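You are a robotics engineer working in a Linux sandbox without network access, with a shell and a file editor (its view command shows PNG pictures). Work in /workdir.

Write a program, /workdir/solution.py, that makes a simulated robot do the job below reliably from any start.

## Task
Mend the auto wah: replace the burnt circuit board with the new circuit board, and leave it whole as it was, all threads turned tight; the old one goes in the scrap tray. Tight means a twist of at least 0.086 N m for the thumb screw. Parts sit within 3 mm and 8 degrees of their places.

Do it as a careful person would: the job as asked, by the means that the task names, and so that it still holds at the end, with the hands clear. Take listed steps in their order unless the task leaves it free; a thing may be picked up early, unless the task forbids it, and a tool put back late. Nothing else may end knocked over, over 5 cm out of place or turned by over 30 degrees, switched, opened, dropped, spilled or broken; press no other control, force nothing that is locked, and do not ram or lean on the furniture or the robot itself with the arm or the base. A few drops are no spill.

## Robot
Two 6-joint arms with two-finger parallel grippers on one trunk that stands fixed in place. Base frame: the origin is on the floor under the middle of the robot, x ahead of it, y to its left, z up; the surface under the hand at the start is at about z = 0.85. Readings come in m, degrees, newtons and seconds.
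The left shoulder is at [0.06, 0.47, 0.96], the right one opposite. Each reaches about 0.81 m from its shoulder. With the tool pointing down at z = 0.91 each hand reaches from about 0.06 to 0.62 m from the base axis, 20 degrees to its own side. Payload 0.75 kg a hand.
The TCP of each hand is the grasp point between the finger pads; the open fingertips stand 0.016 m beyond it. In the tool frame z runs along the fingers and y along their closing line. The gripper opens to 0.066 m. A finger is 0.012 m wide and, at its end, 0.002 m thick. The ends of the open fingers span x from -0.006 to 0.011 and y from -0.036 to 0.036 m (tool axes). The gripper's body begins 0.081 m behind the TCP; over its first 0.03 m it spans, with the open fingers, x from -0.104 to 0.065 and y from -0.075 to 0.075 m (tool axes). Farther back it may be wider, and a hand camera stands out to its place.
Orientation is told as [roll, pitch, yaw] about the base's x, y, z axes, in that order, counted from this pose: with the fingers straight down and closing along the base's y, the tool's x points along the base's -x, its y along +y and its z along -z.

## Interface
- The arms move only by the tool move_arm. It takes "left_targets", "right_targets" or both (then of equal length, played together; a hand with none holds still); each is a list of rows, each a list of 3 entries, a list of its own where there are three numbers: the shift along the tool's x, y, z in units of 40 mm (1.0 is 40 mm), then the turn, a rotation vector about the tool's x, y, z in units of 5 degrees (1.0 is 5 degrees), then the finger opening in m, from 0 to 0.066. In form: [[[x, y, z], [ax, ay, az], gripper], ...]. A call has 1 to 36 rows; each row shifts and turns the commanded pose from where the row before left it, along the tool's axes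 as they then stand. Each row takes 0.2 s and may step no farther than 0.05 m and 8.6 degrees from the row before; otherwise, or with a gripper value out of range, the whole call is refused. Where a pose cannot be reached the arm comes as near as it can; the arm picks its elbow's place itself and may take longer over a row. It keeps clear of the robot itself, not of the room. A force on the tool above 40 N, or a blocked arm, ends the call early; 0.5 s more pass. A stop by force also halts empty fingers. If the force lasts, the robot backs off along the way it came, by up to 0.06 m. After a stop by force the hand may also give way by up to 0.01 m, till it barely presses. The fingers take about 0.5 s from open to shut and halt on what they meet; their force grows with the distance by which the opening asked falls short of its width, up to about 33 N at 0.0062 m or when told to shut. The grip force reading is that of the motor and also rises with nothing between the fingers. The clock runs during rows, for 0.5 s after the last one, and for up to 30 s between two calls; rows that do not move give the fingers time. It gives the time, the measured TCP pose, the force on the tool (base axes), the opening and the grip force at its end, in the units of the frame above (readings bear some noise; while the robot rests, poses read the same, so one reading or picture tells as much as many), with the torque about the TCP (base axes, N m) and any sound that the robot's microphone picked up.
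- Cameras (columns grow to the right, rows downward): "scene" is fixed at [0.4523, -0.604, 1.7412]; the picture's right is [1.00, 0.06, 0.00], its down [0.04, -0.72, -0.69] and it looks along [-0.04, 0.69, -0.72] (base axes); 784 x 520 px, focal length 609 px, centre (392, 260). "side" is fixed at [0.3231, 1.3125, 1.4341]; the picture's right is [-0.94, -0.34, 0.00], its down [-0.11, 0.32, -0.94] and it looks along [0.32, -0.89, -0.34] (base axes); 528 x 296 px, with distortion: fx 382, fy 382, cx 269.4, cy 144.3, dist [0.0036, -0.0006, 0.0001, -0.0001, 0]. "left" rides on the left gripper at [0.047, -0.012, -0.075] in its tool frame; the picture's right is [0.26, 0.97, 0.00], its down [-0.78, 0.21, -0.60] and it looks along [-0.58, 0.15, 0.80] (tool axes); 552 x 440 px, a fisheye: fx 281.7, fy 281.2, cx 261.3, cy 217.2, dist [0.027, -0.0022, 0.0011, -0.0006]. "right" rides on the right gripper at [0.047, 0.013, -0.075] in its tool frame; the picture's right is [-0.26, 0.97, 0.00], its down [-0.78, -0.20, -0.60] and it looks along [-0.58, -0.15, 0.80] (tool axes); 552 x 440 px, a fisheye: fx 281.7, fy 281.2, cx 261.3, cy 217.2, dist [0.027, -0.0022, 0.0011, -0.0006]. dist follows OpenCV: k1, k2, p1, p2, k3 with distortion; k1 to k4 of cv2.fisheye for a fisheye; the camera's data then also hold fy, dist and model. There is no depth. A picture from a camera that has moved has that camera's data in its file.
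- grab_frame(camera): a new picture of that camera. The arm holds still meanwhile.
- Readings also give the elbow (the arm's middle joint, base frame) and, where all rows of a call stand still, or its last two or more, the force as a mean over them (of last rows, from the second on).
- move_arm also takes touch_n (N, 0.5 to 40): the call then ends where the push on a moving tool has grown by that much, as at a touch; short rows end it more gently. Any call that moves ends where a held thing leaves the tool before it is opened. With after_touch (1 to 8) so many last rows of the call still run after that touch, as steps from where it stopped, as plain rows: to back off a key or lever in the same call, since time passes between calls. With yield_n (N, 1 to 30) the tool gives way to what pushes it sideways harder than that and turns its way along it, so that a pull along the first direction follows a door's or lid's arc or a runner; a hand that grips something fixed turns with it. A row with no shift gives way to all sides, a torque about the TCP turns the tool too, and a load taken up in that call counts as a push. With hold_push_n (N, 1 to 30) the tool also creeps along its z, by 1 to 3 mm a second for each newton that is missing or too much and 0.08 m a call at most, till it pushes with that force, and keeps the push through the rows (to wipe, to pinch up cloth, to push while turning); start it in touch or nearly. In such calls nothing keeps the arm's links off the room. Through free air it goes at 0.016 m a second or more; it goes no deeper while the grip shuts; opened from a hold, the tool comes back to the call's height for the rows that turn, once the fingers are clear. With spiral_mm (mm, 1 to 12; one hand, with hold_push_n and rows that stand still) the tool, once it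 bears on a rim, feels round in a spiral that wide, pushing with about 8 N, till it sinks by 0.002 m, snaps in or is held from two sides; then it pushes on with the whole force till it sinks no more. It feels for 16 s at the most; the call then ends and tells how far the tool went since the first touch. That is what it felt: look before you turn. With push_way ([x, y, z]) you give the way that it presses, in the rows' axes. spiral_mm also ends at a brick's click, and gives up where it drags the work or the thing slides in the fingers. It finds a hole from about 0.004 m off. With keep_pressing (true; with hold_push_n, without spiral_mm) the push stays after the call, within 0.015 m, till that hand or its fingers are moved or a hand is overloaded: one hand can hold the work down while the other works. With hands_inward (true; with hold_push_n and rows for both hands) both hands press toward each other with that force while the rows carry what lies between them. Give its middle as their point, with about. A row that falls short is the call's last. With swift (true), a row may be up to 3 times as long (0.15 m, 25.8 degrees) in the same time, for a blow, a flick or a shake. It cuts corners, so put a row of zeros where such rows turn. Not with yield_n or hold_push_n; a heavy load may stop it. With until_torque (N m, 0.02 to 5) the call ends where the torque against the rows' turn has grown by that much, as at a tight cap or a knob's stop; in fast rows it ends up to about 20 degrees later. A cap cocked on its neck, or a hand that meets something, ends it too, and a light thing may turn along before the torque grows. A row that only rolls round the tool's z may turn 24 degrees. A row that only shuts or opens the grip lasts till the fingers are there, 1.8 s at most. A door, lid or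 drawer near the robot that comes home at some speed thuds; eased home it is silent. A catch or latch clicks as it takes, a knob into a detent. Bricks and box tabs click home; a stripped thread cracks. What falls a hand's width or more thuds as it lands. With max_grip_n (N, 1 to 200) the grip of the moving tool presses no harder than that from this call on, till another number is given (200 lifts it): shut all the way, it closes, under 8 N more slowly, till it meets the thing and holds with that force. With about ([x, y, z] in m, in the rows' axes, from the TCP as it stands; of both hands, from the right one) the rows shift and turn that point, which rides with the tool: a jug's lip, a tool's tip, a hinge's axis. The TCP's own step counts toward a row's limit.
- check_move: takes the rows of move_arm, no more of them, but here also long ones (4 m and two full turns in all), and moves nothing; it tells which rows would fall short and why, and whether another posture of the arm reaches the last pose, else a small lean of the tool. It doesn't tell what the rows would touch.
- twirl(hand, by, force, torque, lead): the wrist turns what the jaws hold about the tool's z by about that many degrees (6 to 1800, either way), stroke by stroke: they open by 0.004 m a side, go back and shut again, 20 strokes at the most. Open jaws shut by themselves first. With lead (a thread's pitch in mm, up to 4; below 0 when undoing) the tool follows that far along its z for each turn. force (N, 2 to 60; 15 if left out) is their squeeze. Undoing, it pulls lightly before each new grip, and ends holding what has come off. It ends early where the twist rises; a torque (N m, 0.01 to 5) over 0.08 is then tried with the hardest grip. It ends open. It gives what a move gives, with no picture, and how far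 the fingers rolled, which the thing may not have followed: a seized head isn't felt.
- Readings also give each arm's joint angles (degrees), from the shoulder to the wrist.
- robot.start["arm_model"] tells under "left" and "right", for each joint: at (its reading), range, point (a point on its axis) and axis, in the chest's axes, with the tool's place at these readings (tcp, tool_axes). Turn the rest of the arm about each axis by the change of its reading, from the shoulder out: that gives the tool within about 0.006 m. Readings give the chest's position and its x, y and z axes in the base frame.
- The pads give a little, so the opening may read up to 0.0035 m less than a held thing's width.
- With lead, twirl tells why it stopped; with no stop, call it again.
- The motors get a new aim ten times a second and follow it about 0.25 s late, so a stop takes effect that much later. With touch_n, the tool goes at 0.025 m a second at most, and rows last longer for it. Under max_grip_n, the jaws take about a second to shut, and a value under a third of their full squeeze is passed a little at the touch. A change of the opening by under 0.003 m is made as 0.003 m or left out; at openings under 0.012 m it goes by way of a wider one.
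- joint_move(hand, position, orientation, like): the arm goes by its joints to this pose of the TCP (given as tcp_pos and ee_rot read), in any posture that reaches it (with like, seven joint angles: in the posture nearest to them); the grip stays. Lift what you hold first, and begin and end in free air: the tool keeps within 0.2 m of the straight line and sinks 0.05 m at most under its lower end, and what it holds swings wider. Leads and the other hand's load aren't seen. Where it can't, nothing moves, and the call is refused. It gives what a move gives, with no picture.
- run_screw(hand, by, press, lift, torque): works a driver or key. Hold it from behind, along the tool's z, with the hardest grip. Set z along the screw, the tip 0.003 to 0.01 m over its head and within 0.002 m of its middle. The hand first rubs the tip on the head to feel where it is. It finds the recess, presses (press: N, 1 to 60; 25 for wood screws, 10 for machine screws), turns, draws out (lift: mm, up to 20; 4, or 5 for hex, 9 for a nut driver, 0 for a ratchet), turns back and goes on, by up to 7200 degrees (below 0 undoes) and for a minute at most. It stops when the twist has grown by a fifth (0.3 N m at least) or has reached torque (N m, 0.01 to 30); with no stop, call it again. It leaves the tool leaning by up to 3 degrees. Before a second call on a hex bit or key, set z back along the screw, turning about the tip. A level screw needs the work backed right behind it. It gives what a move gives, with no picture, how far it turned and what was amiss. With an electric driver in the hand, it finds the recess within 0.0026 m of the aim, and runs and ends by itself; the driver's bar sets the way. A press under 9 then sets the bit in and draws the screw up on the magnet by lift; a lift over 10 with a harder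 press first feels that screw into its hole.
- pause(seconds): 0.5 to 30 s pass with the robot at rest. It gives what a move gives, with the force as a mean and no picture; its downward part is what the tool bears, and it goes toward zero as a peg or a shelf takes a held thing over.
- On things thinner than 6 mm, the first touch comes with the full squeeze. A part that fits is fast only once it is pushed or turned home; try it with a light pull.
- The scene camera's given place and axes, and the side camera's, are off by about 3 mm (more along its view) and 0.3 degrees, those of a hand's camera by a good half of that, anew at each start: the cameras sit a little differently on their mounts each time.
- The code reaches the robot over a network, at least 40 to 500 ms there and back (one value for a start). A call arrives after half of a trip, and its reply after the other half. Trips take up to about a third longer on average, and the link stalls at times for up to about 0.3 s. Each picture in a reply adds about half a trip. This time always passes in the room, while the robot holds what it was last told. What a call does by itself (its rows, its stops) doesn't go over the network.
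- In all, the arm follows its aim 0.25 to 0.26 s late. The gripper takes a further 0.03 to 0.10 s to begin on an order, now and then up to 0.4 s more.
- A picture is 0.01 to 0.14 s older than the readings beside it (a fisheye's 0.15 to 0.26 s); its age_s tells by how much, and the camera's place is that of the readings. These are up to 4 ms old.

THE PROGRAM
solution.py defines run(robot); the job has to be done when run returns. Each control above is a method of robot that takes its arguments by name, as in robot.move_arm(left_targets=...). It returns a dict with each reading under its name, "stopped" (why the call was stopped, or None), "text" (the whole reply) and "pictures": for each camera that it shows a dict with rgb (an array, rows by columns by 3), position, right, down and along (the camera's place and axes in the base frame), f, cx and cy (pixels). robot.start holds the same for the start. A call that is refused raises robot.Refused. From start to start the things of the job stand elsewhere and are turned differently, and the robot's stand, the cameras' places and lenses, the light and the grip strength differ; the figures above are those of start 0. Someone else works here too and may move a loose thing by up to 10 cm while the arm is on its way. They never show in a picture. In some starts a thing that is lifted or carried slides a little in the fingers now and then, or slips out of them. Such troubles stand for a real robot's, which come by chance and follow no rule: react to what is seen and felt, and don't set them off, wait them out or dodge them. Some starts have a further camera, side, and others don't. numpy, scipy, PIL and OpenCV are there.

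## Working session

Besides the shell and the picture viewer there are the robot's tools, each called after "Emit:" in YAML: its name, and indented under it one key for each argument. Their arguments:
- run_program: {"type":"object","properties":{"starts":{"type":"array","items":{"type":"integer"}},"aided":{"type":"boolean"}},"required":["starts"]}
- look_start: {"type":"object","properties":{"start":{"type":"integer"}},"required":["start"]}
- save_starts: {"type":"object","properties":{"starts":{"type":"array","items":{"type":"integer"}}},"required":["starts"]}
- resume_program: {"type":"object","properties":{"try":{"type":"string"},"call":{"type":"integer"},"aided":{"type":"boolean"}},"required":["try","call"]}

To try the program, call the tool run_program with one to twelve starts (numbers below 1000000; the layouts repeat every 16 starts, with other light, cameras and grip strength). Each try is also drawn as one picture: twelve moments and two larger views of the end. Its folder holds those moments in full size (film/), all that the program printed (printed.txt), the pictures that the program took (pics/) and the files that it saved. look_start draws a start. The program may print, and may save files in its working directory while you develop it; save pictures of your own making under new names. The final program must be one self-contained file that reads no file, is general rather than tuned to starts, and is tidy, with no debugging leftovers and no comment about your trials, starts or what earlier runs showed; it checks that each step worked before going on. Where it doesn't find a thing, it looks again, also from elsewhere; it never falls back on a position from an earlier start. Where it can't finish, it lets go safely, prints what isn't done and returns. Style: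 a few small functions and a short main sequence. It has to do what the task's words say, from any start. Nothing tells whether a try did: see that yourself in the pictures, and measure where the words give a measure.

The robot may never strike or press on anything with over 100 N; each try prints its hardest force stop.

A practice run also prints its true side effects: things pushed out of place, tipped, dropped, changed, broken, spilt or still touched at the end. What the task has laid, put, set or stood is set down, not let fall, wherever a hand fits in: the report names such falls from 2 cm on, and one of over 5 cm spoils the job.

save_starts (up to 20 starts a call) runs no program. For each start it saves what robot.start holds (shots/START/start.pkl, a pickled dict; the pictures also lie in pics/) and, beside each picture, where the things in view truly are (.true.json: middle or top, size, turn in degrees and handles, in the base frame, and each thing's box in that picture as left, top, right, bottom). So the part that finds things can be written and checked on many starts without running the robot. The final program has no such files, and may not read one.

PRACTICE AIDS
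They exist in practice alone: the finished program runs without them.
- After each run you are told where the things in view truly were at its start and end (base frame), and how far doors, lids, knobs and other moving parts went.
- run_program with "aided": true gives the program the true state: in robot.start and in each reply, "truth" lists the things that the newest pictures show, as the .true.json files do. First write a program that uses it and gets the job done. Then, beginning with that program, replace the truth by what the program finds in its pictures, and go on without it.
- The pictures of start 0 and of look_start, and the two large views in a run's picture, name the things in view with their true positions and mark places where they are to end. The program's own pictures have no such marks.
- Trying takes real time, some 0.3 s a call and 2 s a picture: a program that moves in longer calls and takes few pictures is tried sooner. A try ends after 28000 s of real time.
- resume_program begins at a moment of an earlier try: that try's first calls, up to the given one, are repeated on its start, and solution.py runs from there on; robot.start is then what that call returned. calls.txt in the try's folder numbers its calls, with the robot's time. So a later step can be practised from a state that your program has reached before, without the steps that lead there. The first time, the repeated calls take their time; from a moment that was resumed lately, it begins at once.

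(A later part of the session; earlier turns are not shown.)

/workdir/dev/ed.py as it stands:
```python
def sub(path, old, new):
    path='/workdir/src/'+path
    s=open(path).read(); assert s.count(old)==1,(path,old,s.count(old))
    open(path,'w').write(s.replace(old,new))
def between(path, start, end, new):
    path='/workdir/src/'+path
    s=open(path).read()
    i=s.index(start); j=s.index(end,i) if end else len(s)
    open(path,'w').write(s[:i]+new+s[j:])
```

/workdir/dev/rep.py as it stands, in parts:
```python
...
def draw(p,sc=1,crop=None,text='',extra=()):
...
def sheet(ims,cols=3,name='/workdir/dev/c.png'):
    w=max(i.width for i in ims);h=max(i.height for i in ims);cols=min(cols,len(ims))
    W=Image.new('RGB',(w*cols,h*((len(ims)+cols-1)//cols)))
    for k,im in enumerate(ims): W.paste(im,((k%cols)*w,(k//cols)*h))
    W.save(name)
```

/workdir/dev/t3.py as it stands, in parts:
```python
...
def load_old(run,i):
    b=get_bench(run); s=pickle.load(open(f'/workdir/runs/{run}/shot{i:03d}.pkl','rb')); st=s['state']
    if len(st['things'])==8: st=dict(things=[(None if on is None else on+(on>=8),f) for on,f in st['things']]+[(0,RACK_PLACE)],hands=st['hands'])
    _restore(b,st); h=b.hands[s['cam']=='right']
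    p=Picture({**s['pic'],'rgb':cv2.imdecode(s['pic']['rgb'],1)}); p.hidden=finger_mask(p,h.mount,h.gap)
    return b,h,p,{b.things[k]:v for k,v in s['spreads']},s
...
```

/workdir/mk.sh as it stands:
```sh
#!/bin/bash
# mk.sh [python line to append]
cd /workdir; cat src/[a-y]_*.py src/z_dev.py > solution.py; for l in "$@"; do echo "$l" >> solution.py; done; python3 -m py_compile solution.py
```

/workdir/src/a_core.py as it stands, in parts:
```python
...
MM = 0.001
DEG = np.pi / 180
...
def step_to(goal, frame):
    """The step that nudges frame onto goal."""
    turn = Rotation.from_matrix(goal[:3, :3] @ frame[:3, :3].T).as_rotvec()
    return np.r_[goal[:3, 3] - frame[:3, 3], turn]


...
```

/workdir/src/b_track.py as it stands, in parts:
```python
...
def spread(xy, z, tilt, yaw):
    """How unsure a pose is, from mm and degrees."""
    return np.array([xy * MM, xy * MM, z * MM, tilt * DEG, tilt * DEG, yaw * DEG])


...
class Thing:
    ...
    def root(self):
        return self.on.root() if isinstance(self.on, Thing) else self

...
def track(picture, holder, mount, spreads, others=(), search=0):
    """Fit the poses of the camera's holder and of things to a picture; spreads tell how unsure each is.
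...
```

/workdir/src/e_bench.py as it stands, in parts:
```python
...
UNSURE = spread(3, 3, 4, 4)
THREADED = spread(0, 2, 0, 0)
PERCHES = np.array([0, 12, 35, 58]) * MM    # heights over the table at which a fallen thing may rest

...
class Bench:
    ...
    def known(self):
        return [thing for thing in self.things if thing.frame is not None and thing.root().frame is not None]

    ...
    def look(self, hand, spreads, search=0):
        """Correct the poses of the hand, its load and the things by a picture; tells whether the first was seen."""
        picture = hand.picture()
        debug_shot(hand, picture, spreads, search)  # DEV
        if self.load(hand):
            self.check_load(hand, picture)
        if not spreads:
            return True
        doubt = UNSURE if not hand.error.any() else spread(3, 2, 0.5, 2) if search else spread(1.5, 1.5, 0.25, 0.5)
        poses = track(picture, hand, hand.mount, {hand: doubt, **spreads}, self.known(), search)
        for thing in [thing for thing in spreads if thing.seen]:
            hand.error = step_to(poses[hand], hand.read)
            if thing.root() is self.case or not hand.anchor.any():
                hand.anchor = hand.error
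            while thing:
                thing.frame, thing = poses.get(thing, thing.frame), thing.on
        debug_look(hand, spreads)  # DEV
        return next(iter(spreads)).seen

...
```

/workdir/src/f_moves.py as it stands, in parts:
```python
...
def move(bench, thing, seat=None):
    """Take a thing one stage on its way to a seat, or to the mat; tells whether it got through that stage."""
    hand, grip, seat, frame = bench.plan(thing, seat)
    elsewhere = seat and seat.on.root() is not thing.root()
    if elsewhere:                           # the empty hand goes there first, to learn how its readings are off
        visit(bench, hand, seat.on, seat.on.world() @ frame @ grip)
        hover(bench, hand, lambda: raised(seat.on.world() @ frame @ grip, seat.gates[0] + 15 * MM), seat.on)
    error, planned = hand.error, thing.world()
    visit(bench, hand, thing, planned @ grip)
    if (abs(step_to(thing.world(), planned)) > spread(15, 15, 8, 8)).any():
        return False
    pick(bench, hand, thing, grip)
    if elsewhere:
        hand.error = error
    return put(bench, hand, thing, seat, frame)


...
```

```bash
cd /workdir && cat dev/lib.py; python3 dev/show.py 024_start9 1,3,4 1.3 3
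```

```text
import glob,pickle,json,sys,time
exec(''.join(open(f).read() for f in sorted(glob.glob('/workdir/src/[a-z]_*.py'))))
```

View /workdir/dev/c.png

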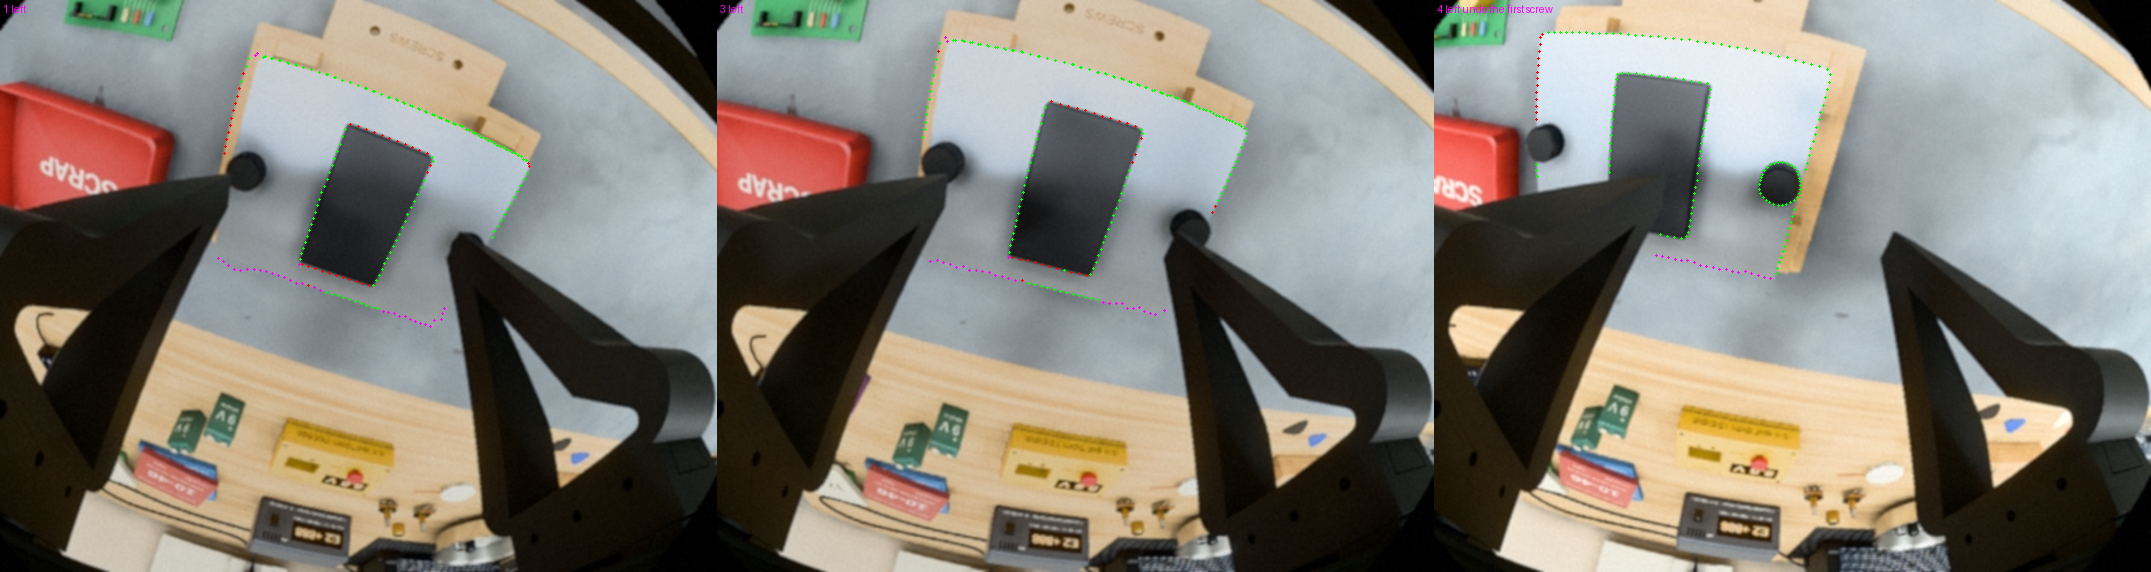

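```bash
cd /workdir && cat > dev/t4.py <<'E'
__name__='x'
exec(open('/workdir/dev/t3.py').read())
for run in sorted(os.listdir('/workdir/runs')):
    if run[:3] not in('019','022','024'): continue
    t=open(f'/workdir/runs/{run}/log.txt').read()
    L=[(int(m[1]),m[2],np.array(m[3].split(),float)) for m in re.finditer(r'LOOK (\d+) #\d+ (\w+) \[([^\]]*)\]',t)]
    for n,side,e in L[:2]:
        b,h,p,sp,s=load_old(run,n)
        if h.error.any(): continue
        later=[x[2] for x in L if x[1]==side][1:9]
        out=[]
        for tx,ty in ((0,0),(4,0),(-4,0),(0,4),(0,-4)):
            h.error=np.r_[0,0,0,tx*DEG,ty*DEG,0]
            poses=track(p,h,h.mount,{h:UNSURE,**sp},b.known(),s['search'])
            out.append('%.2f %s'%(b.plate.match,(step_to(poses[h],h.read)/U)[2:].round(1)))
        print(run,side,' | '.join(out),' later',later[-1][2:] if later else '')
E
python3 dev/t4.py
```

```text
019_start0 left 0.81 [-2.   2.1 -3.3  1.9] | 0.81 [-2.   1.9 -3.3  1.9] | 0.91 [ 0.3 -0.4 -0.9  1.9] | 0.93 [ 0.3 -0.4 -0.9  2. ] | 0.81 [-2.   2.1 -3.4  1.9]  later [ 1.3  0.4 -0.8  2. ]
019_start10 left 0.95 [ 1.6 -1.4  1.1 -1.5] | 0.95 [ 1.6 -1.4  1.1 -1.5] | 0.95 [ 1.6 -1.5  1.1 -1.5] | 0.95 [ 1.6 -1.4  1.2 -1.5] | 0.95 [ 1.6 -1.4  1.1 -1.5]  later [ 2.2 -2.1  1.8 -0.8]
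019_start10 right 0.90 [ 0.6  0.3 -0.3 -0.5] | 0.91 [ 0.6  0.4 -0.3 -0.5] | 0.90 [ 0.6  0.3 -0.2 -0.5] | 0.90 [ 0.6  0.3 -0.2 -0.5] | 0.91 [ 0.6  0.3 -0.3 -0.5]  later [ 0.5 -0.1 -0.4 -0.4]
019_start11 left 0.92 [-1.   0.7 -0.1 -2.2] | 0.92 [-1.1  0.8 -0.1 -2.2] | 0.92 [-1.   0.7 -0.1 -2.2] | 0.92 [-1.   0.7 -0.  -2.2] | 0.92 [-1.   0.8 -0.1 -2.2]  later [-1.   1.6  0.2 -2.2]
019_start13 right 0.92 [ 0.5 -3.6 -0.2  0.7] | 0.92 [ 0.5 -3.6 -0.2  0.7] | 0.92 [ 0.5 -3.6 -0.2  0.7] | 0.93 [ 0.5 -3.6 -0.2  0.7] | 0.91 [ 0.5 -3.5 -0.3  0.7]  later [-0.3 -3.5 -0.4  1.1]
019_start13 left 0.97 [ 2.5 -2.   0.4  2. ] | 0.97 [ 2.5 -1.9  0.4  2. ] | 0.77 [ 1.1 -2.2  3.5  1.9] | 0.97 [ 2.5 -2.   0.5  2. ] | 0.97 [ 2.5 -1.9  0.4  2. ]  later [ 2.  -1.9  0.1  2.1]
019_start15 left 0.90 [ 0.7  1.1  0.1 -3. ] | 0.91 [ 0.7  1.2  0.1 -2.9] | 0.90 [ 0.7  1.   0.1 -3. ] | 0.90 [ 0.7  1.1  0.1 -3. ] | 0.91 [ 0.7  1.1  0.  -2.9]  later [ 0.8  1.9  0.2 -3.2]
019_start2 left 0.93 [ 0.3 -0.3  0.1 -6.7] | 0.93 [ 0.3 -0.3  0.1 -6.7] | 0.93 [ 0.3 -0.3  0.1 -6.7] | 0.93 [ 0.3 -0.3  0.1 -6.7] | 0.94 [ 0.3 -0.3  0.1 -6.7]  later [ 0.7 -0.2  0.7 -6.2]
019_start3 left 0.96 [-1.1  1.5 -2.3 -1.4] | 0.96 [-1.1  1.5 -2.3 -1.4] | 0.95 [-1.1  1.4 -2.3 -1.4] | 0.96 [-1.1  1.5 -2.3 -1.4] | 0.95 [-1.1  1.5 -2.3 -1.4]  later [-1.3  1.7 -1.7 -2.1]
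019_start5 left 0.85 [-1.3  1.5 -1.   3.4] | 0.86 [-1.3  1.5 -1.   3.4] | 0.94 [ 0.7 -0.4  0.3  3.4] | 0.94 [ 0.7 -0.4  0.4  3.4] | 0.85 [-1.3  1.5 -1.   3.4]  later [1.3 0.1 0.2 3.2]
019_start5 right 1.00 [ 0.5  1.5 -2.6  1.2] | 1.00 [ 0.5  1.5 -2.6  1.2] | 1.00 [ 0.5  1.5 -2.6  1.2] | 1.00 [ 0.5  1.5 -2.6  1.2] | 1.00 [ 0.5  1.5 -2.6  1.2]  later [-1.6  1.  -3.   1.3]
019_start6 right 0.91 [-1.9 -2.5 -3.5  0.2] | 0.91 [-1.8 -2.5 -3.5  0.2] | 0.91 [-1.9 -2.5 -3.5  0.2] | 0.91 [-1.9 -2.5 -3.5  0.2] | 0.91 [-1.8 -2.5 -3.5  0.2]  later [-2.3 -2.7 -3.2  1.2]
019_start6 left 0.93 [-1.   2.  -0.6 -0.5] | 0.93 [-1.   2.  -0.6 -0.5] | 0.93 [-1.   1.9 -0.6 -0.5] | 0.93 [-1.   2.  -0.6 -0.5] | 0.93 [-1.   2.  -0.6 -0.5]  later [-0.3  2.1 -0.4 -1.2]
019_start9 left 0.68 [-1.  -2.2 -0.3  4. ] | 0.68 [-1.2 -1.9 -0.4  4.1] | 0.68 [-0.8 -2.4 -0.2  4. ] | 0.68 [-0.9 -2.3 -0.1  4. ] | 0.68 [-1.1 -2.  -0.4  4. ]  later [ 2.4 -5.1  1.9  5.2]
022_start13 right 0.92 [ 0.3 -3.6 -0.1  0.7] | 0.92 [ 0.3 -3.5 -0.1  0.7] | 0.92 [ 0.3 -3.5 -0.1  0.7] | 0.92 [ 0.3 -3.5 -0.1  0.7] | 0.92 [ 0.3 -3.5 -0.1  0.7]  later 
022_start13 left 0.97 [ 2.4 -2.   0.4  1.9] | 0.97 [ 2.4 -2.   0.4  2. ] | 0.77 [ 1.  -2.2  3.4  1.9] | 0.97 [ 2.4 -2.1  0.4  1.9] | 0.97 [ 2.4 -2.   0.4  1.9]  later [ 1.9 -1.9 -0.   2.2]
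022_start3 left 0.95 [-1.1  1.5 -2.4 -1.4] | 0.96 [-1.1  1.5 -2.3 -1.3] | 0.96 [-1.1  1.5 -2.3 -1.4] | 0.96 [-1.1  1.5 -2.3 -1.4] | 0.96 [-1.1  1.5 -2.4 -1.4]  later [-1.   1.7 -1.7 -2.2]
022_start5 left 0.86 [-1.2  1.4 -1.   3.4] | 0.86 [-1.2  1.4 -1.   3.4] | 0.95 [ 0.6 -0.5  0.2  3.4] | 0.95 [ 0.6 -0.5  0.2  3.4] | 0.87 [-1.2  1.4 -1.   3.4]  later [1.5 0.1 0.1 3.4]
022_start5 right 0.99 [ 0.7  1.7 -2.6  1.2] | 0.99 [ 0.7  1.7 -2.6  1.2] | 0.99 [ 0.7  1.6 -2.6  1.2] | 0.99 [ 0.7  1.7 -2.5  1.2] | 0.99 [ 0.7  1.6 -2.6  1.2]  later 
022_start9 left 0.68 [-0.5 -2.5 -0.2  4. ] | 0.70 [-0.9 -2.1 -0.5  4. ] | 0.67 [-0.1 -2.9  0.1  4. ] | 0.67 [-0.2 -2.7  0.   4. ] | 0.69 [-0.8 -2.3 -0.4  4. ]  later [ 2.5 -5.1  2.4  5.2]
024_start13 right 0.95 [ 0.2 -3.5 -0.2  0.6] | 0.94 [ 0.2 -3.5 -0.2  0.6] | 0.95 [ 0.2 -3.6 -0.2  0.6] | 0.95 [ 0.2 -3.5 -0.2  0.6] | 0.96 [ 0.2 -3.5 -0.2  0.6]  later 
024_start13 left 0.92 [ 2.3 -1.9  0.4  2. ] | 0.94 [ 2.3 -1.9  0.4  2. ] | 0.94 [ 2.3 -1.9  0.4  2. ] | 0.94 [ 2.3 -1.9  0.4  2. ] | 0.94 [ 2.3 -1.9  0.4  2. ]  later [ 2.2 -1.9  0.   1.9]
024_start5 left 0.94 [ 0.6 -0.4  0.4  3.3] | 0.86 [-1.5  1.8 -1.4  3.4] | 0.94 [ 0.6 -0.4  0.4  3.3] | 0.94 [ 0.7 -0.4  0.4  3.3] | 0.86 [-1.5  1.8 -1.4  3.4]  later [1.3 0.2 0.3 3.4]
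024_start5 right 0.99 [ 0.6  1.5 -2.6  1.2] | 0.99 [ 0.6  1.6 -2.6  1.2] | 0.99 [ 0.6  1.5 -2.6  1.2] | 0.99 [ 0.6  1.5 -2.6  1.2] | 0.99 [ 0.6  1.5 -2.6  1.2]  later 
024_start9 left 0.69 [-1.5 -1.8 -0.4  4. ] | 0.69 [-1.6 -1.6 -0.5  4.1] | 0.66 [-0.5 -2.5  0.   4. ] | 0.68 [-1.4 -1.8 -0.3  4. ] | 0.67 [-1.5 -1.7 -0.5  4. ]  later [ 1.8 -5.7  2.1  7.5]
```

```bash
cd /workdir && cat > dev/t5.py <<'E'
__name__='x'
exec(open('/workdir/dev/t3.py').read())
ims=[]
for e0 in ((0,0,0,0,0,0),(0,0,2,-5.5,2.2,4),(0,0,0,-4,4,0)):
    b,h,p,sp,s=load_old('024_start9',1)
    h.error=np.array(e0)*U
    poses=track(p,h,h.mount,{h:UNSURE,**sp},b.known(),s['search'])
    print('%.2f %s'%(b.plate.match,(step_to(poses[h],h.read)/U).round(1)),poses[b.case][:3,3])
    ims.append(draw(p,2.2,(140,0,440,280)))
sheet(ims)
E
python3 dev/t5.py
```

```text
0.69 [-0.4 -0.5 -1.5 -1.8 -0.4  4. ] [0.3684 0.1771 0.908 ]
0.90 [-0.3 -0.4  4.2 -6.   3.2  4.1] [0.3651 0.1731 0.908 ]
0.73 [-0.4 -0.5  1.2 -3.8  1.1  4. ] [0.3672 0.1752 0.908 ]
```

View /workdir/dev/c.png

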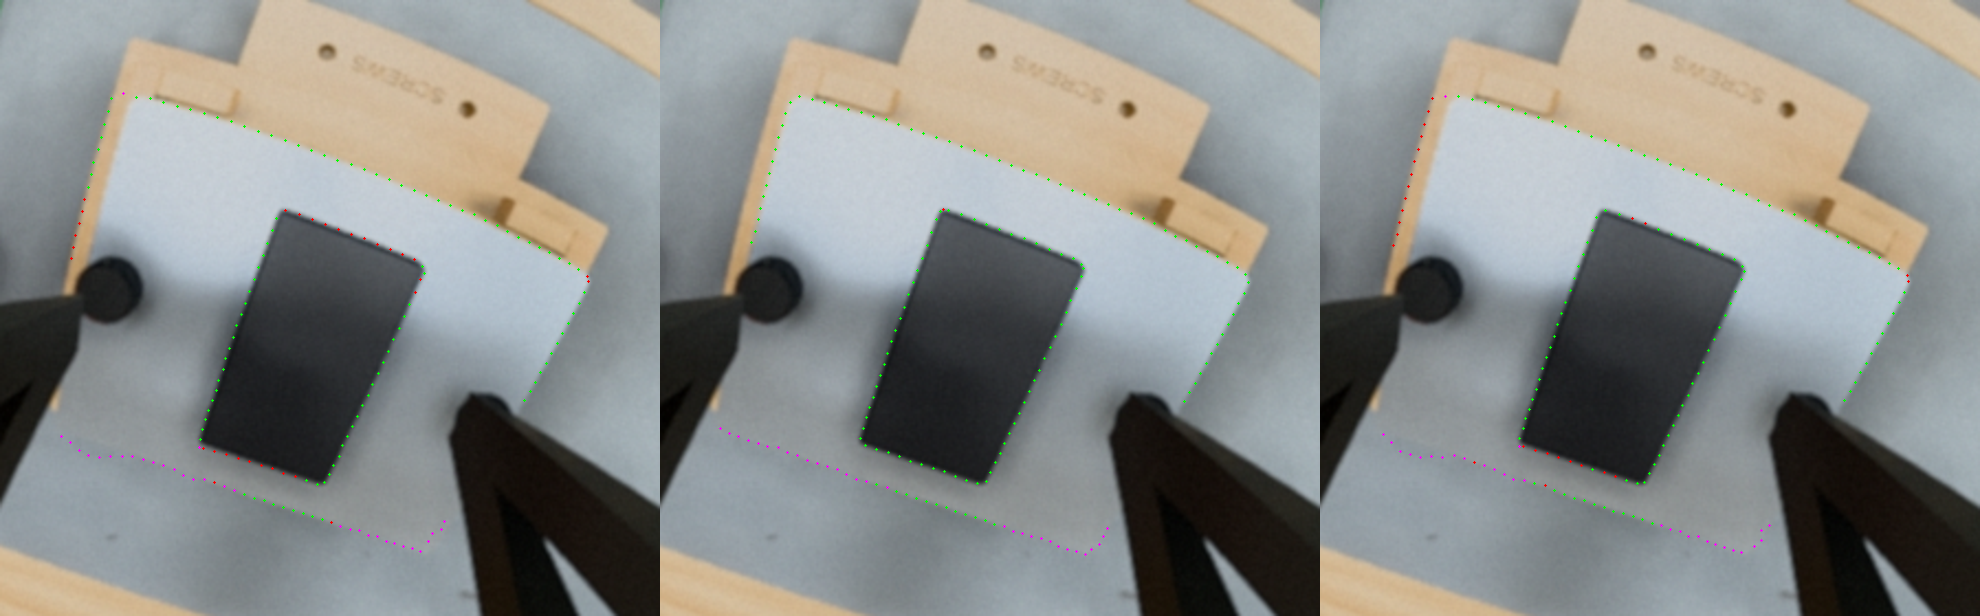

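```bash
cd /workdir && cat > /tmp/e.py <<'E'
exec(open('/workdir/dev/ed.py').read())
sub('e_bench.py','''        doubt = UNSURE if not hand.error.any() else spread(3, 2, 0.5, 2) if search else spread(1.5, 1.5, 0.25, 0.5)
        poses = track(picture, hand, hand.mount, {hand: doubt, **spreads}, self.known(), search)
''','''
        def fit(error, doubt):
            hand.error = error
            poses = track(picture, hand, hand.mount, {hand: doubt, **spreads}, self.known(), search)
            return next(iter(spreads)).match, step_to(poses[hand], hand.read), poses

        if not hand.error.any():            # a hand's first look: its readings may be off by much
            _, hand.error, _ = max((fit(guess, UNSURE) for guess in FIRST_GUESSES), key=lambda found: found[0])
        _, error, poses = fit(hand.error, spread(3, 2, 0.5, 2) if search else spread(1.5, 1.5, 0.25, 0.5))
''')
sub('e_bench.py','''            hand.error = step_to(poses[hand], hand.read)
            if thing.root()''','''            hand.error = error
            if thing.root()''')
sub('e_bench.py','''PERCHES =''','''FIRST_GUESSES = [(0, 0, z * MM, x * DEG, y * DEG, 0) for z in (0, 4, -4) for x in (0, 4, -4) for y in (0, 4, -4)]
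PERCHES =''')
E
python3 /tmp/e.py
cat > dev/t4.py <<'E'
__name__='x'
exec(open('/workdir/dev/t3.py').read())
for run in sorted(os.listdir('/workdir/runs')):
    if run[:3] not in('019','024'): continue
    t=open(f'/workdir/runs/{run}/log.txt').read()
    L=[(int(m[1]),m[2],np.array(m[3].split(),float)) for m in re.finditer(r'LOOK (\d+) #\d+ (\w+) \[([^\]]*)\]',t)]
    for n,side,e in L[:2]:
        b,h,p,sp,s=load_old(run,n)
        if h.error.any(): continue
        later=[x[2] for x in L if x[1]==side][1:12]
        h.picture=lambda: p
        globals()['debug_shot']=lambda *a,**k: None
        t0=time.time(); b.look(h,sp,s['search'])
        print(run,side,'%.2f'%b.plate.match,(h.error/U).round(1),(b.case.frame[:2,3]/MM).round(1),' later',later[-1][2:] if later else '','%.1fs'%(time.time()-t0))
        del h.picture
E
python3 dev/t4.py
```

```text
019_start0 left 0.93 [-0.  -0.2  0.3 -0.4 -0.9  2. ] [360.7  70.9]  later [-0.   0.3 -0.5  1.9] 3.1s
019_start10 left 0.94 [ 0.3  0.   1.6 -1.4  1.1 -1.5] [412.1  19.4]  later [ 2.  -2.   1.8 -0.9] 3.1s
019_start10 right 0.91 [ 1.8  0.1  0.6  0.3 -0.2 -0.5] [412.   19.4]  later [ 0.7  0.2  0.1 -1.5] 2.9s
019_start11 left 0.92 [ 0.4 -0.6 -1.   0.8 -0.1 -2.2] [409.  166.8]  later [-1.1  1.6  0.2 -2.1] 3.1s
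019_start13 right 0.93 [ 0.3 -1.3  0.6 -3.6 -0.2  0.7] [406.9 -25.9]  later [ 0.3 -3.3 -0.8  0.4] 3.0s
019_start13 left 0.97 [-6.7  2.2  2.5 -2.   0.4  2. ] [406.8 -25.3]  later [ 1.9 -2.   0.   2. ] 3.0s
019_start15 left 0.91 [-0.   0.1  0.7  1.1  0.1 -3. ] [408.1  67.3]  later [ 0.8  1.9  0.3 -3.3] 3.0s
019_start2 left 0.93 [-0.2 -0.8  0.3 -0.3  0.1 -6.8] [360.1 118.6]  later [ 0.6 -0.1  0.8 -6.5] 3.3s
019_start3 left 0.96 [ 0.7 -0.3 -1.1  1.5 -2.3 -1.4] [359.5  70.7]  later [-0.9  1.7 -1.7 -2.3] 3.5s
019_start5 left 0.94 [ 0.2  0.1  0.7 -0.4  0.3  3.4] [411.5  19.6]  later [1.3 0.1 0.2 3.5] 3.5s
019_start5 right 1.00 [-2.3  9.8  0.5  1.4 -2.6  1.2] [412.7  21.2]  later [ 0.2  0.6 -2.8  1.2] 3.3s
019_start6 right 0.91 [-0.  -0.  -1.9 -2.5 -3.5  0.2] [358.2 -32.2]  later [-2.  -2.7 -3.3  1. ] 3.4s
019_start6 left 0.93 [ 0.1  1.3 -1.   2.  -0.6 -0.5] [358.3 -32.2]  later [-0.8  2.3 -0.7 -0.3] 3.3s
019_start9 left 0.90 [-0.7 -0.9  4.2 -5.9  2.7  4.2] [365.1 172.7]  later [ 1.9 -5.4  2.4  5. ] 3.4s
024_start13 right 0.94 [ 0.3 -1.3  0.2 -3.5 -0.2  0.6] [407.2 -25.8]  later  3.5s
024_start13 left 0.95 [-6.5  2.2  2.3 -1.8  0.4  2. ] [407.  -25.1]  later [ 2.3 -1.9  0.1  2.1] 3.2s
024_start5 left 0.94 [ 0.2  0.1  0.6 -0.4  0.4  3.4] [411.6  19.7]  later [ 1.2 -0.1  0.2  3.5] 3.4s
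024_start5 right 1.00 [-3.5  8.3  0.6  1.5 -2.6  1.2] [411.5  19.7]  later  3.1s
024_start9 left 0.91 [-0.7 -0.9  4.1 -5.7  2.8  4.2] [365.2 173. ]  later [ 1.9 -5.5  2.4  7.6] 3.4s
```

```bash
cd /workdir && sed -i 's/if not hand.error.any():            # a hand/if not hand.anchor.any():           # a hand/' src/e_bench.py && grep -n "first look" src/e_bench.py && ./mk.sh "MAX_TROUBLES=6"
```

```text
95:        if not hand.anchor.any():           # a hand's first look: its readings may be off by much
```

Emit:
run_program:
  starts: [3,4,7,8,9,12,13,14]
  aided: true

```text
start 3: the program ran to its end; ended at 1523 s after 1186 calls; force stops 0; side effects: none; picture: runs/025_start3/film.png
truly, at the start (base frame, m): new circuit board middle [0.289, -0.105, 0.859], turned -79.0 degrees; back plate middle [0.36, 0.07, 0.912], turned -90.0 degrees; thumb screw middle [0.36, 0.121, 0.91], turned -90.0 degrees; thumb screw middle [0.36, 0.019, 0.91], turned -90.0 degrees; wah scrap top [0.434, -0.112, 0.854], turned -72.0 degrees; wah pedal case middle [0.36, 0.07, 0.883], turned -90.0 degrees; scrap tray middle [0.434, -0.112, 0.864], turned -72.0 degrees; nine-volt battery middle [0.585, -0.065, 0.874], turned -117.0 degrees; test button middle [0.614, 0.162, 0.887], slid to -0.0 (shut 0.0, open 0.004); nine-volt battery middle [0.6, 0.03, 0.874], turned -98.0 degrees; battery tester middle [0.63, 0.14, 0.865], turned -90.0 degrees; tip tinner tin lid middle [0.59, 0.33, 0.865], turned -90.0 degrees; nine-volt battery middle [0.645, -0.005, 0.874], turned -56.0 degrees
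truly, at the end (base frame, m): new circuit board middle [0.36, 0.07, 0.893], turned -90.0 degrees; back plate middle [0.36, 0.07, 0.912], turned -90.0 degrees; thumb screw middle [0.359, 0.121, 0.91], turned -12.0 degrees; thumb screw middle [0.36, 0.019, 0.91], turned 136.0 degrees; burnt circuit board middle [0.432, -0.109, 0.863], turned -74.0 degrees; wah scrap top [0.434, -0.112, 0.854], turned -72.0 degrees; guitar pick middle [0.546, 0.377, 0.851], turned 21.0 degrees; guitar pick middle [0.562, 0.43, 0.851], turned -16.0 degrees; tip tinner tin lid middle [0.59, 0.33, 0.865], turned -90.0 degrees; tip tinner tin middle [0.59, 0.33, 0.857], turned -90.0 degrees; old tone pot middle [0.624, 0.42, 0.875], turned -90.0 degrees; jack socket middle [0.626, 0.48, 0.883], turned -90.0 degrees; soldering jig middle [0.63, 0.45, 0.865], turned -90.0 degrees; wah pedal case middle [0.36, 0.07, 0.883], turned -90.0 degrees; scrap tray middle [0.434, -0.112, 0.864], turned -72.0 degrees; desoldering wick middle [0.669, 0.299, 0.854], turned -75.0 degrees
truly, parts that move: test button slides from 0 (shut) to 4 (open) mm: -0 at the start, -0 to -0 on the way, -0 at the end
Setback: a thumb screw doesn't come loose.
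The auto wah is mended.

start 4: the program ran to its end; ended at 1815 s after 1494 calls; force stops 0; side effects: none; picture: runs/025_start4/film.png
truly, at the start (base frame, m): new circuit board middle [0.355, -0.049, 0.859], turned -111.0 degrees; back plate middle [0.41, 0.12, 0.912], turned -90.0 degrees; thumb screw middle [0.41, 0.171, 0.91], turned -90.0 degrees; thumb screw middle [0.41, 0.069, 0.91], turned -90.0 degrees; wah scrap top [0.5, -0.072, 0.854], turned -81.0 degrees; wah pedal case middle [0.41, 0.12, 0.883], turned -90.0 degrees; scrap tray middle [0.5, -0.072, 0.864], turned -81.0 degrees; test button middle [0.664, 0.212, 0.887], slid to -0.0 (shut 0.0, open 0.004); nine-volt battery middle [0.65, 0.08, 0.874], turned -98.0 degrees; nine-volt battery middle [0.635, -0.015, 0.874], turned -117.0 degrees; battery tester middle [0.68, 0.19, 0.865], turned -90.0 degrees; tip tinner tin lid middle [0.64, 0.38, 0.865], turned -90.0 degrees
truly, at the end (base frame, m): new circuit board middle [0.41, 0.121, 0.893], turned -90.0 degrees; back plate middle [0.41, 0.121, 0.912], turned -90.0 degrees; thumb screw middle [0.41, 0.171, 0.91], turned -9.0 degrees; thumb screw middle [0.411, 0.069, 0.91], turned 75.0 degrees; burnt circuit board middle [0.5, -0.072, 0.863], turned 10.0 degrees; wah scrap top [0.5, -0.072, 0.854], turned -81.0 degrees; wah pedal case middle [0.41, 0.12, 0.883], turned -90.0 degrees; guitar pick middle [0.596, 0.427, 0.851], turned 21.0 degrees; guitar pick middle [0.612, 0.48, 0.851], turned -16.0 degrees; tip tinner tin lid middle [0.64, 0.38, 0.865], turned -90.0 degrees; tip tinner tin middle [0.64, 0.38, 0.857], turned -90.0 degrees; old tone pot middle [0.674, 0.47, 0.875], turned -90.0 degrees
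truly, parts that move: test button slides from 0 (shut) to 4 (open) mm: -0 at the start, -0 to -0 on the way, -0 at the end
Setback: a thumb screw doesn't come loose.
Setback: a thumb screw doesn't come loose.
The auto wah is mended.

start 7: the program ran to its end; ended at 1512 s after 1309 calls; force stops 0; side effects: none; picture: runs/025_start7/film.png
truly, at the start (base frame, m): new circuit board middle [0.296, -0.168, 0.859], turned -158.0 degrees; back plate middle [0.36, 0.07, 0.912], turned -90.0 degrees; thumb screw middle [0.36, 0.121, 0.91], turned -90.0 degrees; thumb screw middle [0.36, 0.019, 0.91], turned -90.0 degrees; wah scrap top [0.443, -0.131, 0.854], turned -88.0 degrees; wah pedal case middle [0.36, 0.07, 0.883], turned -90.0 degrees; scrap tray middle [0.443, -0.131, 0.864], turned -88.0 degrees; nine-volt battery middle [0.6, 0.03, 0.874], turned -98.0 degrees; test button middle [0.614, 0.162, 0.887], slid to -0.0 (shut 0.0, open 0.004); nine-volt battery middle [0.585, -0.065, 0.874], turned -117.0 degrees; battery tester middle [0.63, 0.14, 0.865], turned -90.0 degrees; nine-volt battery middle [0.645, -0.005, 0.874], turned -56.0 degrees; tip tinner tin lid middle [0.59, 0.33, 0.865], turned -90.0 degrees
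truly, at the end (base frame, m): new circuit board middle [0.36, 0.07, 0.893], turned -90.0 degrees; back plate middle [0.36, 0.071, 0.912], turned -90.0 degrees; thumb screw middle [0.359, 0.121, 0.91], turned -8.0 degrees; thumb screw middle [0.36, 0.019, 0.91], turned -23.0 degrees; burnt circuit board middle [0.441, -0.129, 0.863], turned -89.0 degrees; wah scrap top [0.443, -0.13, 0.854], turned -88.0 degrees; guitar pick middle [0.546, 0.377, 0.851], turned 21.0 degrees; guitar pick middle [0.562, 0.43, 0.851], turned -16.0 degrees; tip tinner tin lid middle [0.59, 0.33, 0.865], turned -90.0 degrees; tip tinner tin middle [0.59, 0.33, 0.857], turned -90.0 degrees; scrap tray middle [0.443, -0.13, 0.864], turned -88.0 degrees; old tone pot middle [0.624, 0.42, 0.875], turned -90.0 degrees; jack socket middle [0.627, 0.48, 0.883], turned -90.0 degrees; wah pedal case middle [0.36, 0.07, 0.883], turned -90.0 degrees; soldering jig middle [0.63, 0.45, 0.865], turned -90.0 degrees; desoldering wick middle [0.669, 0.298, 0.854], turned -75.0 degrees
truly, parts that move: test button slides from 0 (shut) to 4 (open) mm: -0 at the start, -0 to -0 on the way, -0 at the end
The auto wah is mended.

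start 8: the program ran to its end; ended at 1329 s after 1131 calls; force stops 0; side effects: none; picture: runs/025_start8/film.png
truly, at the start (base frame, m): new circuit board middle [0.28, -0.083, 0.859], turned -85.0 degrees; back plate middle [0.36, 0.12, 0.912], turned -90.0 degrees; thumb screw middle [0.36, 0.171, 0.91], turned -90.0 degrees; thumb screw middle [0.36, 0.069, 0.91], turned -90.0 degrees; wah scrap top [0.432, -0.071, 0.854], turned -102.0 degrees; wah pedal case middle [0.36, 0.12, 0.883], turned -90.0 degrees; scrap tray middle [0.432, -0.071, 0.864], turned -102.0 degrees; test button middle [0.614, 0.212, 0.887], slid to -0.0 (shut 0.0, open 0.004); tip tinner tin lid middle [0.59, 0.38, 0.865], turned -90.0 degrees; guitar pick middle [0.546, 0.427, 0.851], turned 21.0 degrees; nine-volt battery middle [0.585, -0.015, 0.874], turned -117.0 degrees; tip tinner tin middle [0.59, 0.38, 0.857], turned -90.0 degrees; battery tester middle [0.63, 0.19, 0.865], turned -90.0 degrees; nine-volt battery middle [0.6, 0.08, 0.874], turned -98.0 degrees; guitar pick middle [0.562, 0.48, 0.851], turned -16.0 degrees; desoldering wick middle [0.669, 0.349, 0.854], turned -75.0 degrees
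truly, at the end (base frame, m): new circuit board middle [0.359, 0.121, 0.893], turned -90.0 degrees; back plate middle [0.36, 0.121, 0.912], turned -90.0 degrees; thumb screw middle [0.359, 0.172, 0.91], turned -13.0 degrees; thumb screw middle [0.359, 0.07, 0.91], turned -47.0 degrees; burnt circuit board middle [0.435, -0.071, 0.863], turned -86.0 degrees; wah scrap top [0.432, -0.071, 0.854], turned -102.0 degrees; guitar pick middle [0.546, 0.427, 0.851], turned 21.0 degrees; wah pedal case middle [0.359, 0.121, 0.883], turned -90.0 degrees; guitar pick middle [0.562, 0.48, 0.851], turned -16.0 degrees; tip tinner tin lid middle [0.59, 0.38, 0.865], turned -90.0 degrees; tip tinner tin middle [0.59, 0.38, 0.857], turned -90.0 degrees; old tone pot middle [0.624, 0.47, 0.875], turned -90.0 degrees; soldering jig middle [0.63, 0.5, 0.865], turned -90.0 degrees; jack socket middle [0.626, 0.53, 0.883], turned -90.0 degrees; test button middle [0.614, 0.212, 0.887], slid to -0.0 (shut 0.0, open 0.004); scrap tray middle [0.432, -0.071, 0.864], turned -102.0 degrees
truly, parts that move: test button slides from 0 (shut) to 4 (open) mm: -0 at the start, -0 to -0 on the way, -0 at the end
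Setback: the case was not where it had been.
Setback: the fingers don't get down to the new board.
The auto wah is mended.

start 9: the program crashed; ended at 1262 s after 857 calls; force stops 1, the hardest at 45 N; side effects: none; picture: runs/025_start9/film.png
truly, at the start (base frame, m): new circuit board middle [0.284, -0.008, 0.859], turned -92.0 degrees; back plate middle [0.36, 0.17, 0.912], turned -90.0 degrees; thumb screw middle [0.36, 0.221, 0.91], turned -90.0 degrees; thumb screw middle [0.36, 0.119, 0.91], turned -90.0 degrees; wah scrap top [0.422, -0.024, 0.854], turned -95.0 degrees; wah pedal case middle [0.36, 0.17, 0.883], turned -90.0 degrees; scrap tray middle [0.422, -0.024, 0.864], turned -95.0 degrees; test button middle [0.614, 0.262, 0.887], slid to -0.0 (shut 0.0, open 0.004); nine-volt battery middle [0.585, 0.035, 0.874], turned -117.0 degrees; nine-volt battery middle [0.6, 0.13, 0.874], turned -98.0 degrees; battery tester middle [0.63, 0.24, 0.865], turned -90.0 degrees; tip tinner tin lid middle [0.59, 0.43, 0.865], turned -90.0 degrees; tip tinner tin middle [0.59, 0.43, 0.857], turned -90.0 degrees; guitar pick middle [0.546, 0.477, 0.851], turned 21.0 degrees; nine-volt battery middle [0.645, 0.095, 0.874], turned -56.0 degrees; spare pickup middle [0.619, -0.068, 0.859], turned -70.0 degrees
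truly, at the end (base frame, m): new circuit board middle [0.305, 0.001, 0.859], turned -95.0 degrees; back plate middle [0.363, 0.345, 0.857], turned -88.0 degrees; thumb screw middle [0.285, 0.191, 0.865], turned 31.0 degrees; thumb screw middle [0.284, 0.148, 0.865], turned -93.0 degrees; burnt circuit board middle [0.424, -0.025, 0.863], turned -79.0 degrees; wah scrap top [0.422, -0.025, 0.854], turned -95.0 degrees; scrap tray middle [0.422, -0.025, 0.864], turned -95.0 degrees; wah pedal case middle [0.361, 0.173, 0.89], turned -90.0 degrees; nine-volt battery middle [0.585, 0.035, 0.874], turned -117.0 degrees; nine-volt battery middle [0.6, 0.13, 0.874], turned -98.0 degrees; spare pickup middle [0.619, -0.068, 0.859], turned -70.0 degrees; nine-volt battery middle [0.645, 0.095, 0.874], turned -56.0 degrees; test button middle [0.614, 0.262, 0.887], slid to -0.0 (shut 0.0, open 0.004); battery tester middle [0.63, 0.24, 0.865], turned -90.0 degrees
truly, parts that move: test button slides from 0 (shut) to 4 (open) mm: -0 at the start, -0 to -0 on the way, -0 at the end
Setback: the left hand was stopped: stopped in row 1 (left hand): the force on the tool passed its limit at 45 N (the readings are from after the stop); the commanded pose is now the measured one.
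Setback: the case was not where it had been.
Setback: the case was not found.
Setback: the case was not found.
Setback: the case was not where it had been.
Setback: the new board has shifted.
Setback: the new board has shifted.
Traceback (most recent call last):
  File "solution.py", line 1164, in attempt
    if step(bench, *things):
       ~~~~^^^^^^^^^^^^^^^^
  File "solution.py", line 1028, in bring
    return seat.holds(thing) or (move(bench, thing, seat) and seat.holds(thing))
                                 ~~~~^^^^^^^^^^^^^^^^^^^^
  File "solution.py", line 1021, in move
    pick(bench, hand, thing, grip)
    ~~~~^^^^^^^^^^^^^^^^^^^^^^^^^^
  File "solution.py", line 949, in pick
    raise Trouble(f"the {thing.name} has shifted")
<run_path>.Trouble: the new board has shifted

During handling of the above exception, another exception occurred:

Traceback (most recent call last):
  File "solution.py", line 1182, in run
    while to_do and attempt(bench, *to_do[0][1:]):
                    ~~~~~~~^^^^^^^^^^^^^^^^^^^^^^
  File "solution.py", line 1168, in attempt
    debug_trouble(bench, trouble)  # DEV
    ~~~~~~~~~~~~~^^^^^^^^^^^^^^^^
  File "solution.py", line 1266, in debug_trouble
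    if DBG['troubles'] > MAX_TROUBLES: raise SystemError('too many troubles')
                                       ^^^^^^^^^^^^^^^^^^^^^^^^^^^^^^^^^^^^^^
SystemError: too many troubles

start 12: the program ran to its end; ended at 1259 s after 1228 calls; force stops 1, the hardest at 42 N; side effects: none; picture: runs/025_start12/film.png
truly, at the start (base frame, m): new circuit board middle [0.339, 0.008, 0.859], turned -106.0 degrees; back plate middle [0.41, 0.17, 0.912], turned -90.0 degrees; thumb screw middle [0.41, 0.221, 0.91], turned -90.0 degrees; thumb screw middle [0.41, 0.119, 0.91], turned -90.0 degrees; wah scrap top [0.469, -0.051, 0.854], turned -88.0 degrees; wah pedal case middle [0.41, 0.17, 0.883], turned -90.0 degrees; scrap tray middle [0.469, -0.051, 0.864], turned -88.0 degrees; test button middle [0.664, 0.262, 0.887], slid to -0.0 (shut 0.0, open 0.004); nine-volt battery middle [0.65, 0.13, 0.874], turned -98.0 degrees; battery tester middle [0.68, 0.24, 0.865], turned -90.0 degrees; tip tinner tin lid middle [0.64, 0.43, 0.865], turned -90.0 degrees; guitar pick middle [0.596, 0.477, 0.851], turned 21.0 degrees; nine-volt battery middle [0.635, 0.035, 0.874], turned -117.0 degrees; tip tinner tin middle [0.64, 0.43, 0.857], turned -90.0 degrees; nine-volt battery middle [0.695, 0.095, 0.874], turned -56.0 degrees
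truly, at the end (base frame, m): new circuit board middle [0.35, -0.002, 0.859], turned -88.0 degrees; blue battery middle [0.534, 0.3, 0.858], turned -86.0 degrees; back plate middle [0.411, 0.343, 0.857], turned -92.0 degrees; thumb screw middle [0.335, 0.192, 0.865], turned 25.0 degrees; thumb screw middle [0.335, 0.147, 0.865], turned -9.0 degrees; burnt circuit board middle [0.469, -0.05, 0.863], turned -72.0 degrees; wah scrap top [0.469, -0.052, 0.854], turned -87.0 degrees; wah pedal case middle [0.41, 0.175, 0.89], turned -90.0 degrees; guitar pick middle [0.596, 0.477, 0.851], turned 21.0 degrees; tip tinner tin lid middle [0.64, 0.43, 0.865], turned -90.0 degrees; guitar pick middle [0.612, 0.53, 0.851], turned -16.0 degrees; tip tinner tin middle [0.64, 0.43, 0.857], turned -90.0 degrees; old tone pot middle [0.674, 0.52, 0.875], turned -90.0 degrees; test button middle [0.664, 0.262, 0.887], slid to -0.0 (shut 0.0, open 0.004); soldering jig middle [0.68, 0.55, 0.865], turned -90.0 degrees; jack socket middle [0.676, 0.58, 0.883], turned -90.0 degrees
truly, parts that move: test button slides from 0 (shut) to 4 (open) mm: -0 at the start, -0 to -0 on the way, -0 at the end
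Setback: the new board has slipped in the fingers.
Setback: the left hand was stopped: stopped in row 6 (left hand): the force on the tool passed its limit at 42 N (the readings are from after the stop); the commanded pose is now the measured one.
Setback: the new board doesn't go home.
Setback: the case was not where it had been.
Setback: the case was not where it had been.
Setback: the case was not where it had been.
Not done: fit the new board, put the battery back, put the back plate on, put the first screw back, put the second screw back, tighten the first screw, tighten the second screw, put the burnt board in the scrap tray.

start 13: the program ran to its end; ended at 1597 s after 1339 calls; force stops 0; side effects: none; picture: runs/025_start13/film.png
truly, at the start (base frame, m): new circuit board middle [0.334, -0.168, 0.859], turned 92.0 degrees; back plate middle [0.41, -0.03, 0.912], turned -90.0 degrees; thumb screw middle [0.41, 0.021, 0.91], turned -90.0 degrees; thumb screw middle [0.41, -0.081, 0.91], turned -90.0 degrees; wah scrap top [0.497, -0.212, 0.854], turned -78.0 degrees; wah pedal case middle [0.41, -0.03, 0.883], turned -90.0 degrees; scrap tray middle [0.497, -0.212, 0.864], turned -78.0 degrees; nine-volt battery middle [0.635, -0.165, 0.874], turned -117.0 degrees; nine-volt battery middle [0.65, -0.07, 0.874], turned -98.0 degrees; test button middle [0.664, 0.062, 0.887], slid to -0.0 (shut 0.0, open 0.004); nine-volt battery middle [0.695, -0.105, 0.874], turned -56.0 degrees; spare pickup middle [0.669, -0.268, 0.859], turned -70.0 degrees; guitar pick middle [0.596, 0.277, 0.851], turned 21.0 degrees
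truly, at the end (base frame, m): new circuit board middle [0.41, -0.03, 0.893], turned -90.0 degrees; back plate middle [0.41, -0.03, 0.912], turned -90.0 degrees; thumb screw middle [0.409, 0.021, 0.91], turned 8.0 degrees; thumb screw middle [0.41, -0.081, 0.91], turned -45.0 degrees; burnt circuit board middle [0.499, -0.211, 0.863], turned -79.0 degrees; wah scrap top [0.498, -0.212, 0.854], turned -78.0 degrees; scrap tray middle [0.498, -0.212, 0.864], turned -78.0 degrees; guitar pick middle [0.612, 0.33, 0.851], turned -16.0 degrees; guitar pick middle [0.596, 0.277, 0.851], turned 21.0 degrees; jack socket middle [0.676, 0.38, 0.883], turned -90.0 degrees; old tone pot middle [0.674, 0.32, 0.875], turned -90.0 degrees; soldering jig middle [0.68, 0.35, 0.865], turned -90.0 degrees; tip tinner tin lid middle [0.64, 0.23, 0.865], turned -90.0 degrees; tip tinner tin middle [0.64, 0.23, 0.857], turned -90.0 degrees
truly, parts that move: test button slides from 0 (shut) to 4 (open) mm: -0 at the start, -0 to -0 on the way, -0 at the end
The auto wah is mended.

start 14: the program ran to its end; ended at 1776 s after 1344 calls; force stops 0; side effects: none; picture: runs/025_start14/film.png
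truly, at the start (base frame, m): new circuit board middle [0.348, -0.027, 0.859], turned 30.0 degrees; back plate middle [0.41, 0.12, 0.912], turned -90.0 degrees; thumb screw middle [0.41, 0.171, 0.91], turned -90.0 degrees; thumb screw middle [0.41, 0.069, 0.91], turned -90.0 degrees; wah scrap top [0.51, -0.081, 0.854], turned -120.0 degrees; wah pedal case middle [0.41, 0.12, 0.883], turned -90.0 degrees; scrap tray middle [0.51, -0.081, 0.864], turned -120.0 degrees; nine-volt battery middle [0.635, -0.015, 0.874], turned -117.0 degrees; test button middle [0.664, 0.212, 0.887], slid to -0.0 (shut 0.0, open 0.004); nine-volt battery middle [0.65, 0.08, 0.874], turned -98.0 degrees; battery tester middle [0.68, 0.19, 0.865], turned -90.0 degrees
truly, at the end (base frame, m): new circuit board middle [0.409, 0.12, 0.893], turned -90.0 degrees; back plate middle [0.409, 0.121, 0.912], turned -90.0 degrees; thumb screw middle [0.409, 0.171, 0.91], turned -8.0 degrees; thumb screw middle [0.409, 0.069, 0.91], turned -79.0 degrees; burnt circuit board middle [0.51, -0.081, 0.863], turned 60.0 degrees; wah scrap top [0.51, -0.081, 0.854], turned -120.0 degrees; wah pedal case middle [0.409, 0.12, 0.883], turned -90.0 degrees; guitar pick middle [0.596, 0.427, 0.851], turned 21.0 degrees; guitar pick middle [0.612, 0.48, 0.851], turned -16.0 degrees; tip tinner tin lid middle [0.64, 0.38, 0.865], turned -90.0 degrees; tip tinner tin middle [0.64, 0.38, 0.857], turned -90.0 degrees; old tone pot middle [0.674, 0.47, 0.875], turned -90.0 degrees; soldering jig middle [0.68, 0.5, 0.865], turned -90.0 degrees; jack socket middle [0.677, 0.53, 0.883], turned -90.0 degrees
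truly, parts that move: test button slides from 0 (shut) to 4 (open) mm: -0 at the start, -0 to -0 on the way, -0 at the end
Setback: a thumb screw doesn't come loose.
Setback: the left hand was stopped: stopped in row 5 (left hand): the held thing left the tool; the commanded pose is now the measured one.
Setback: the left hand was stopped: stopped in row 13 (left hand): the held thing left the tool; the commanded pose is now the measured one.
The auto wah is mended.
```

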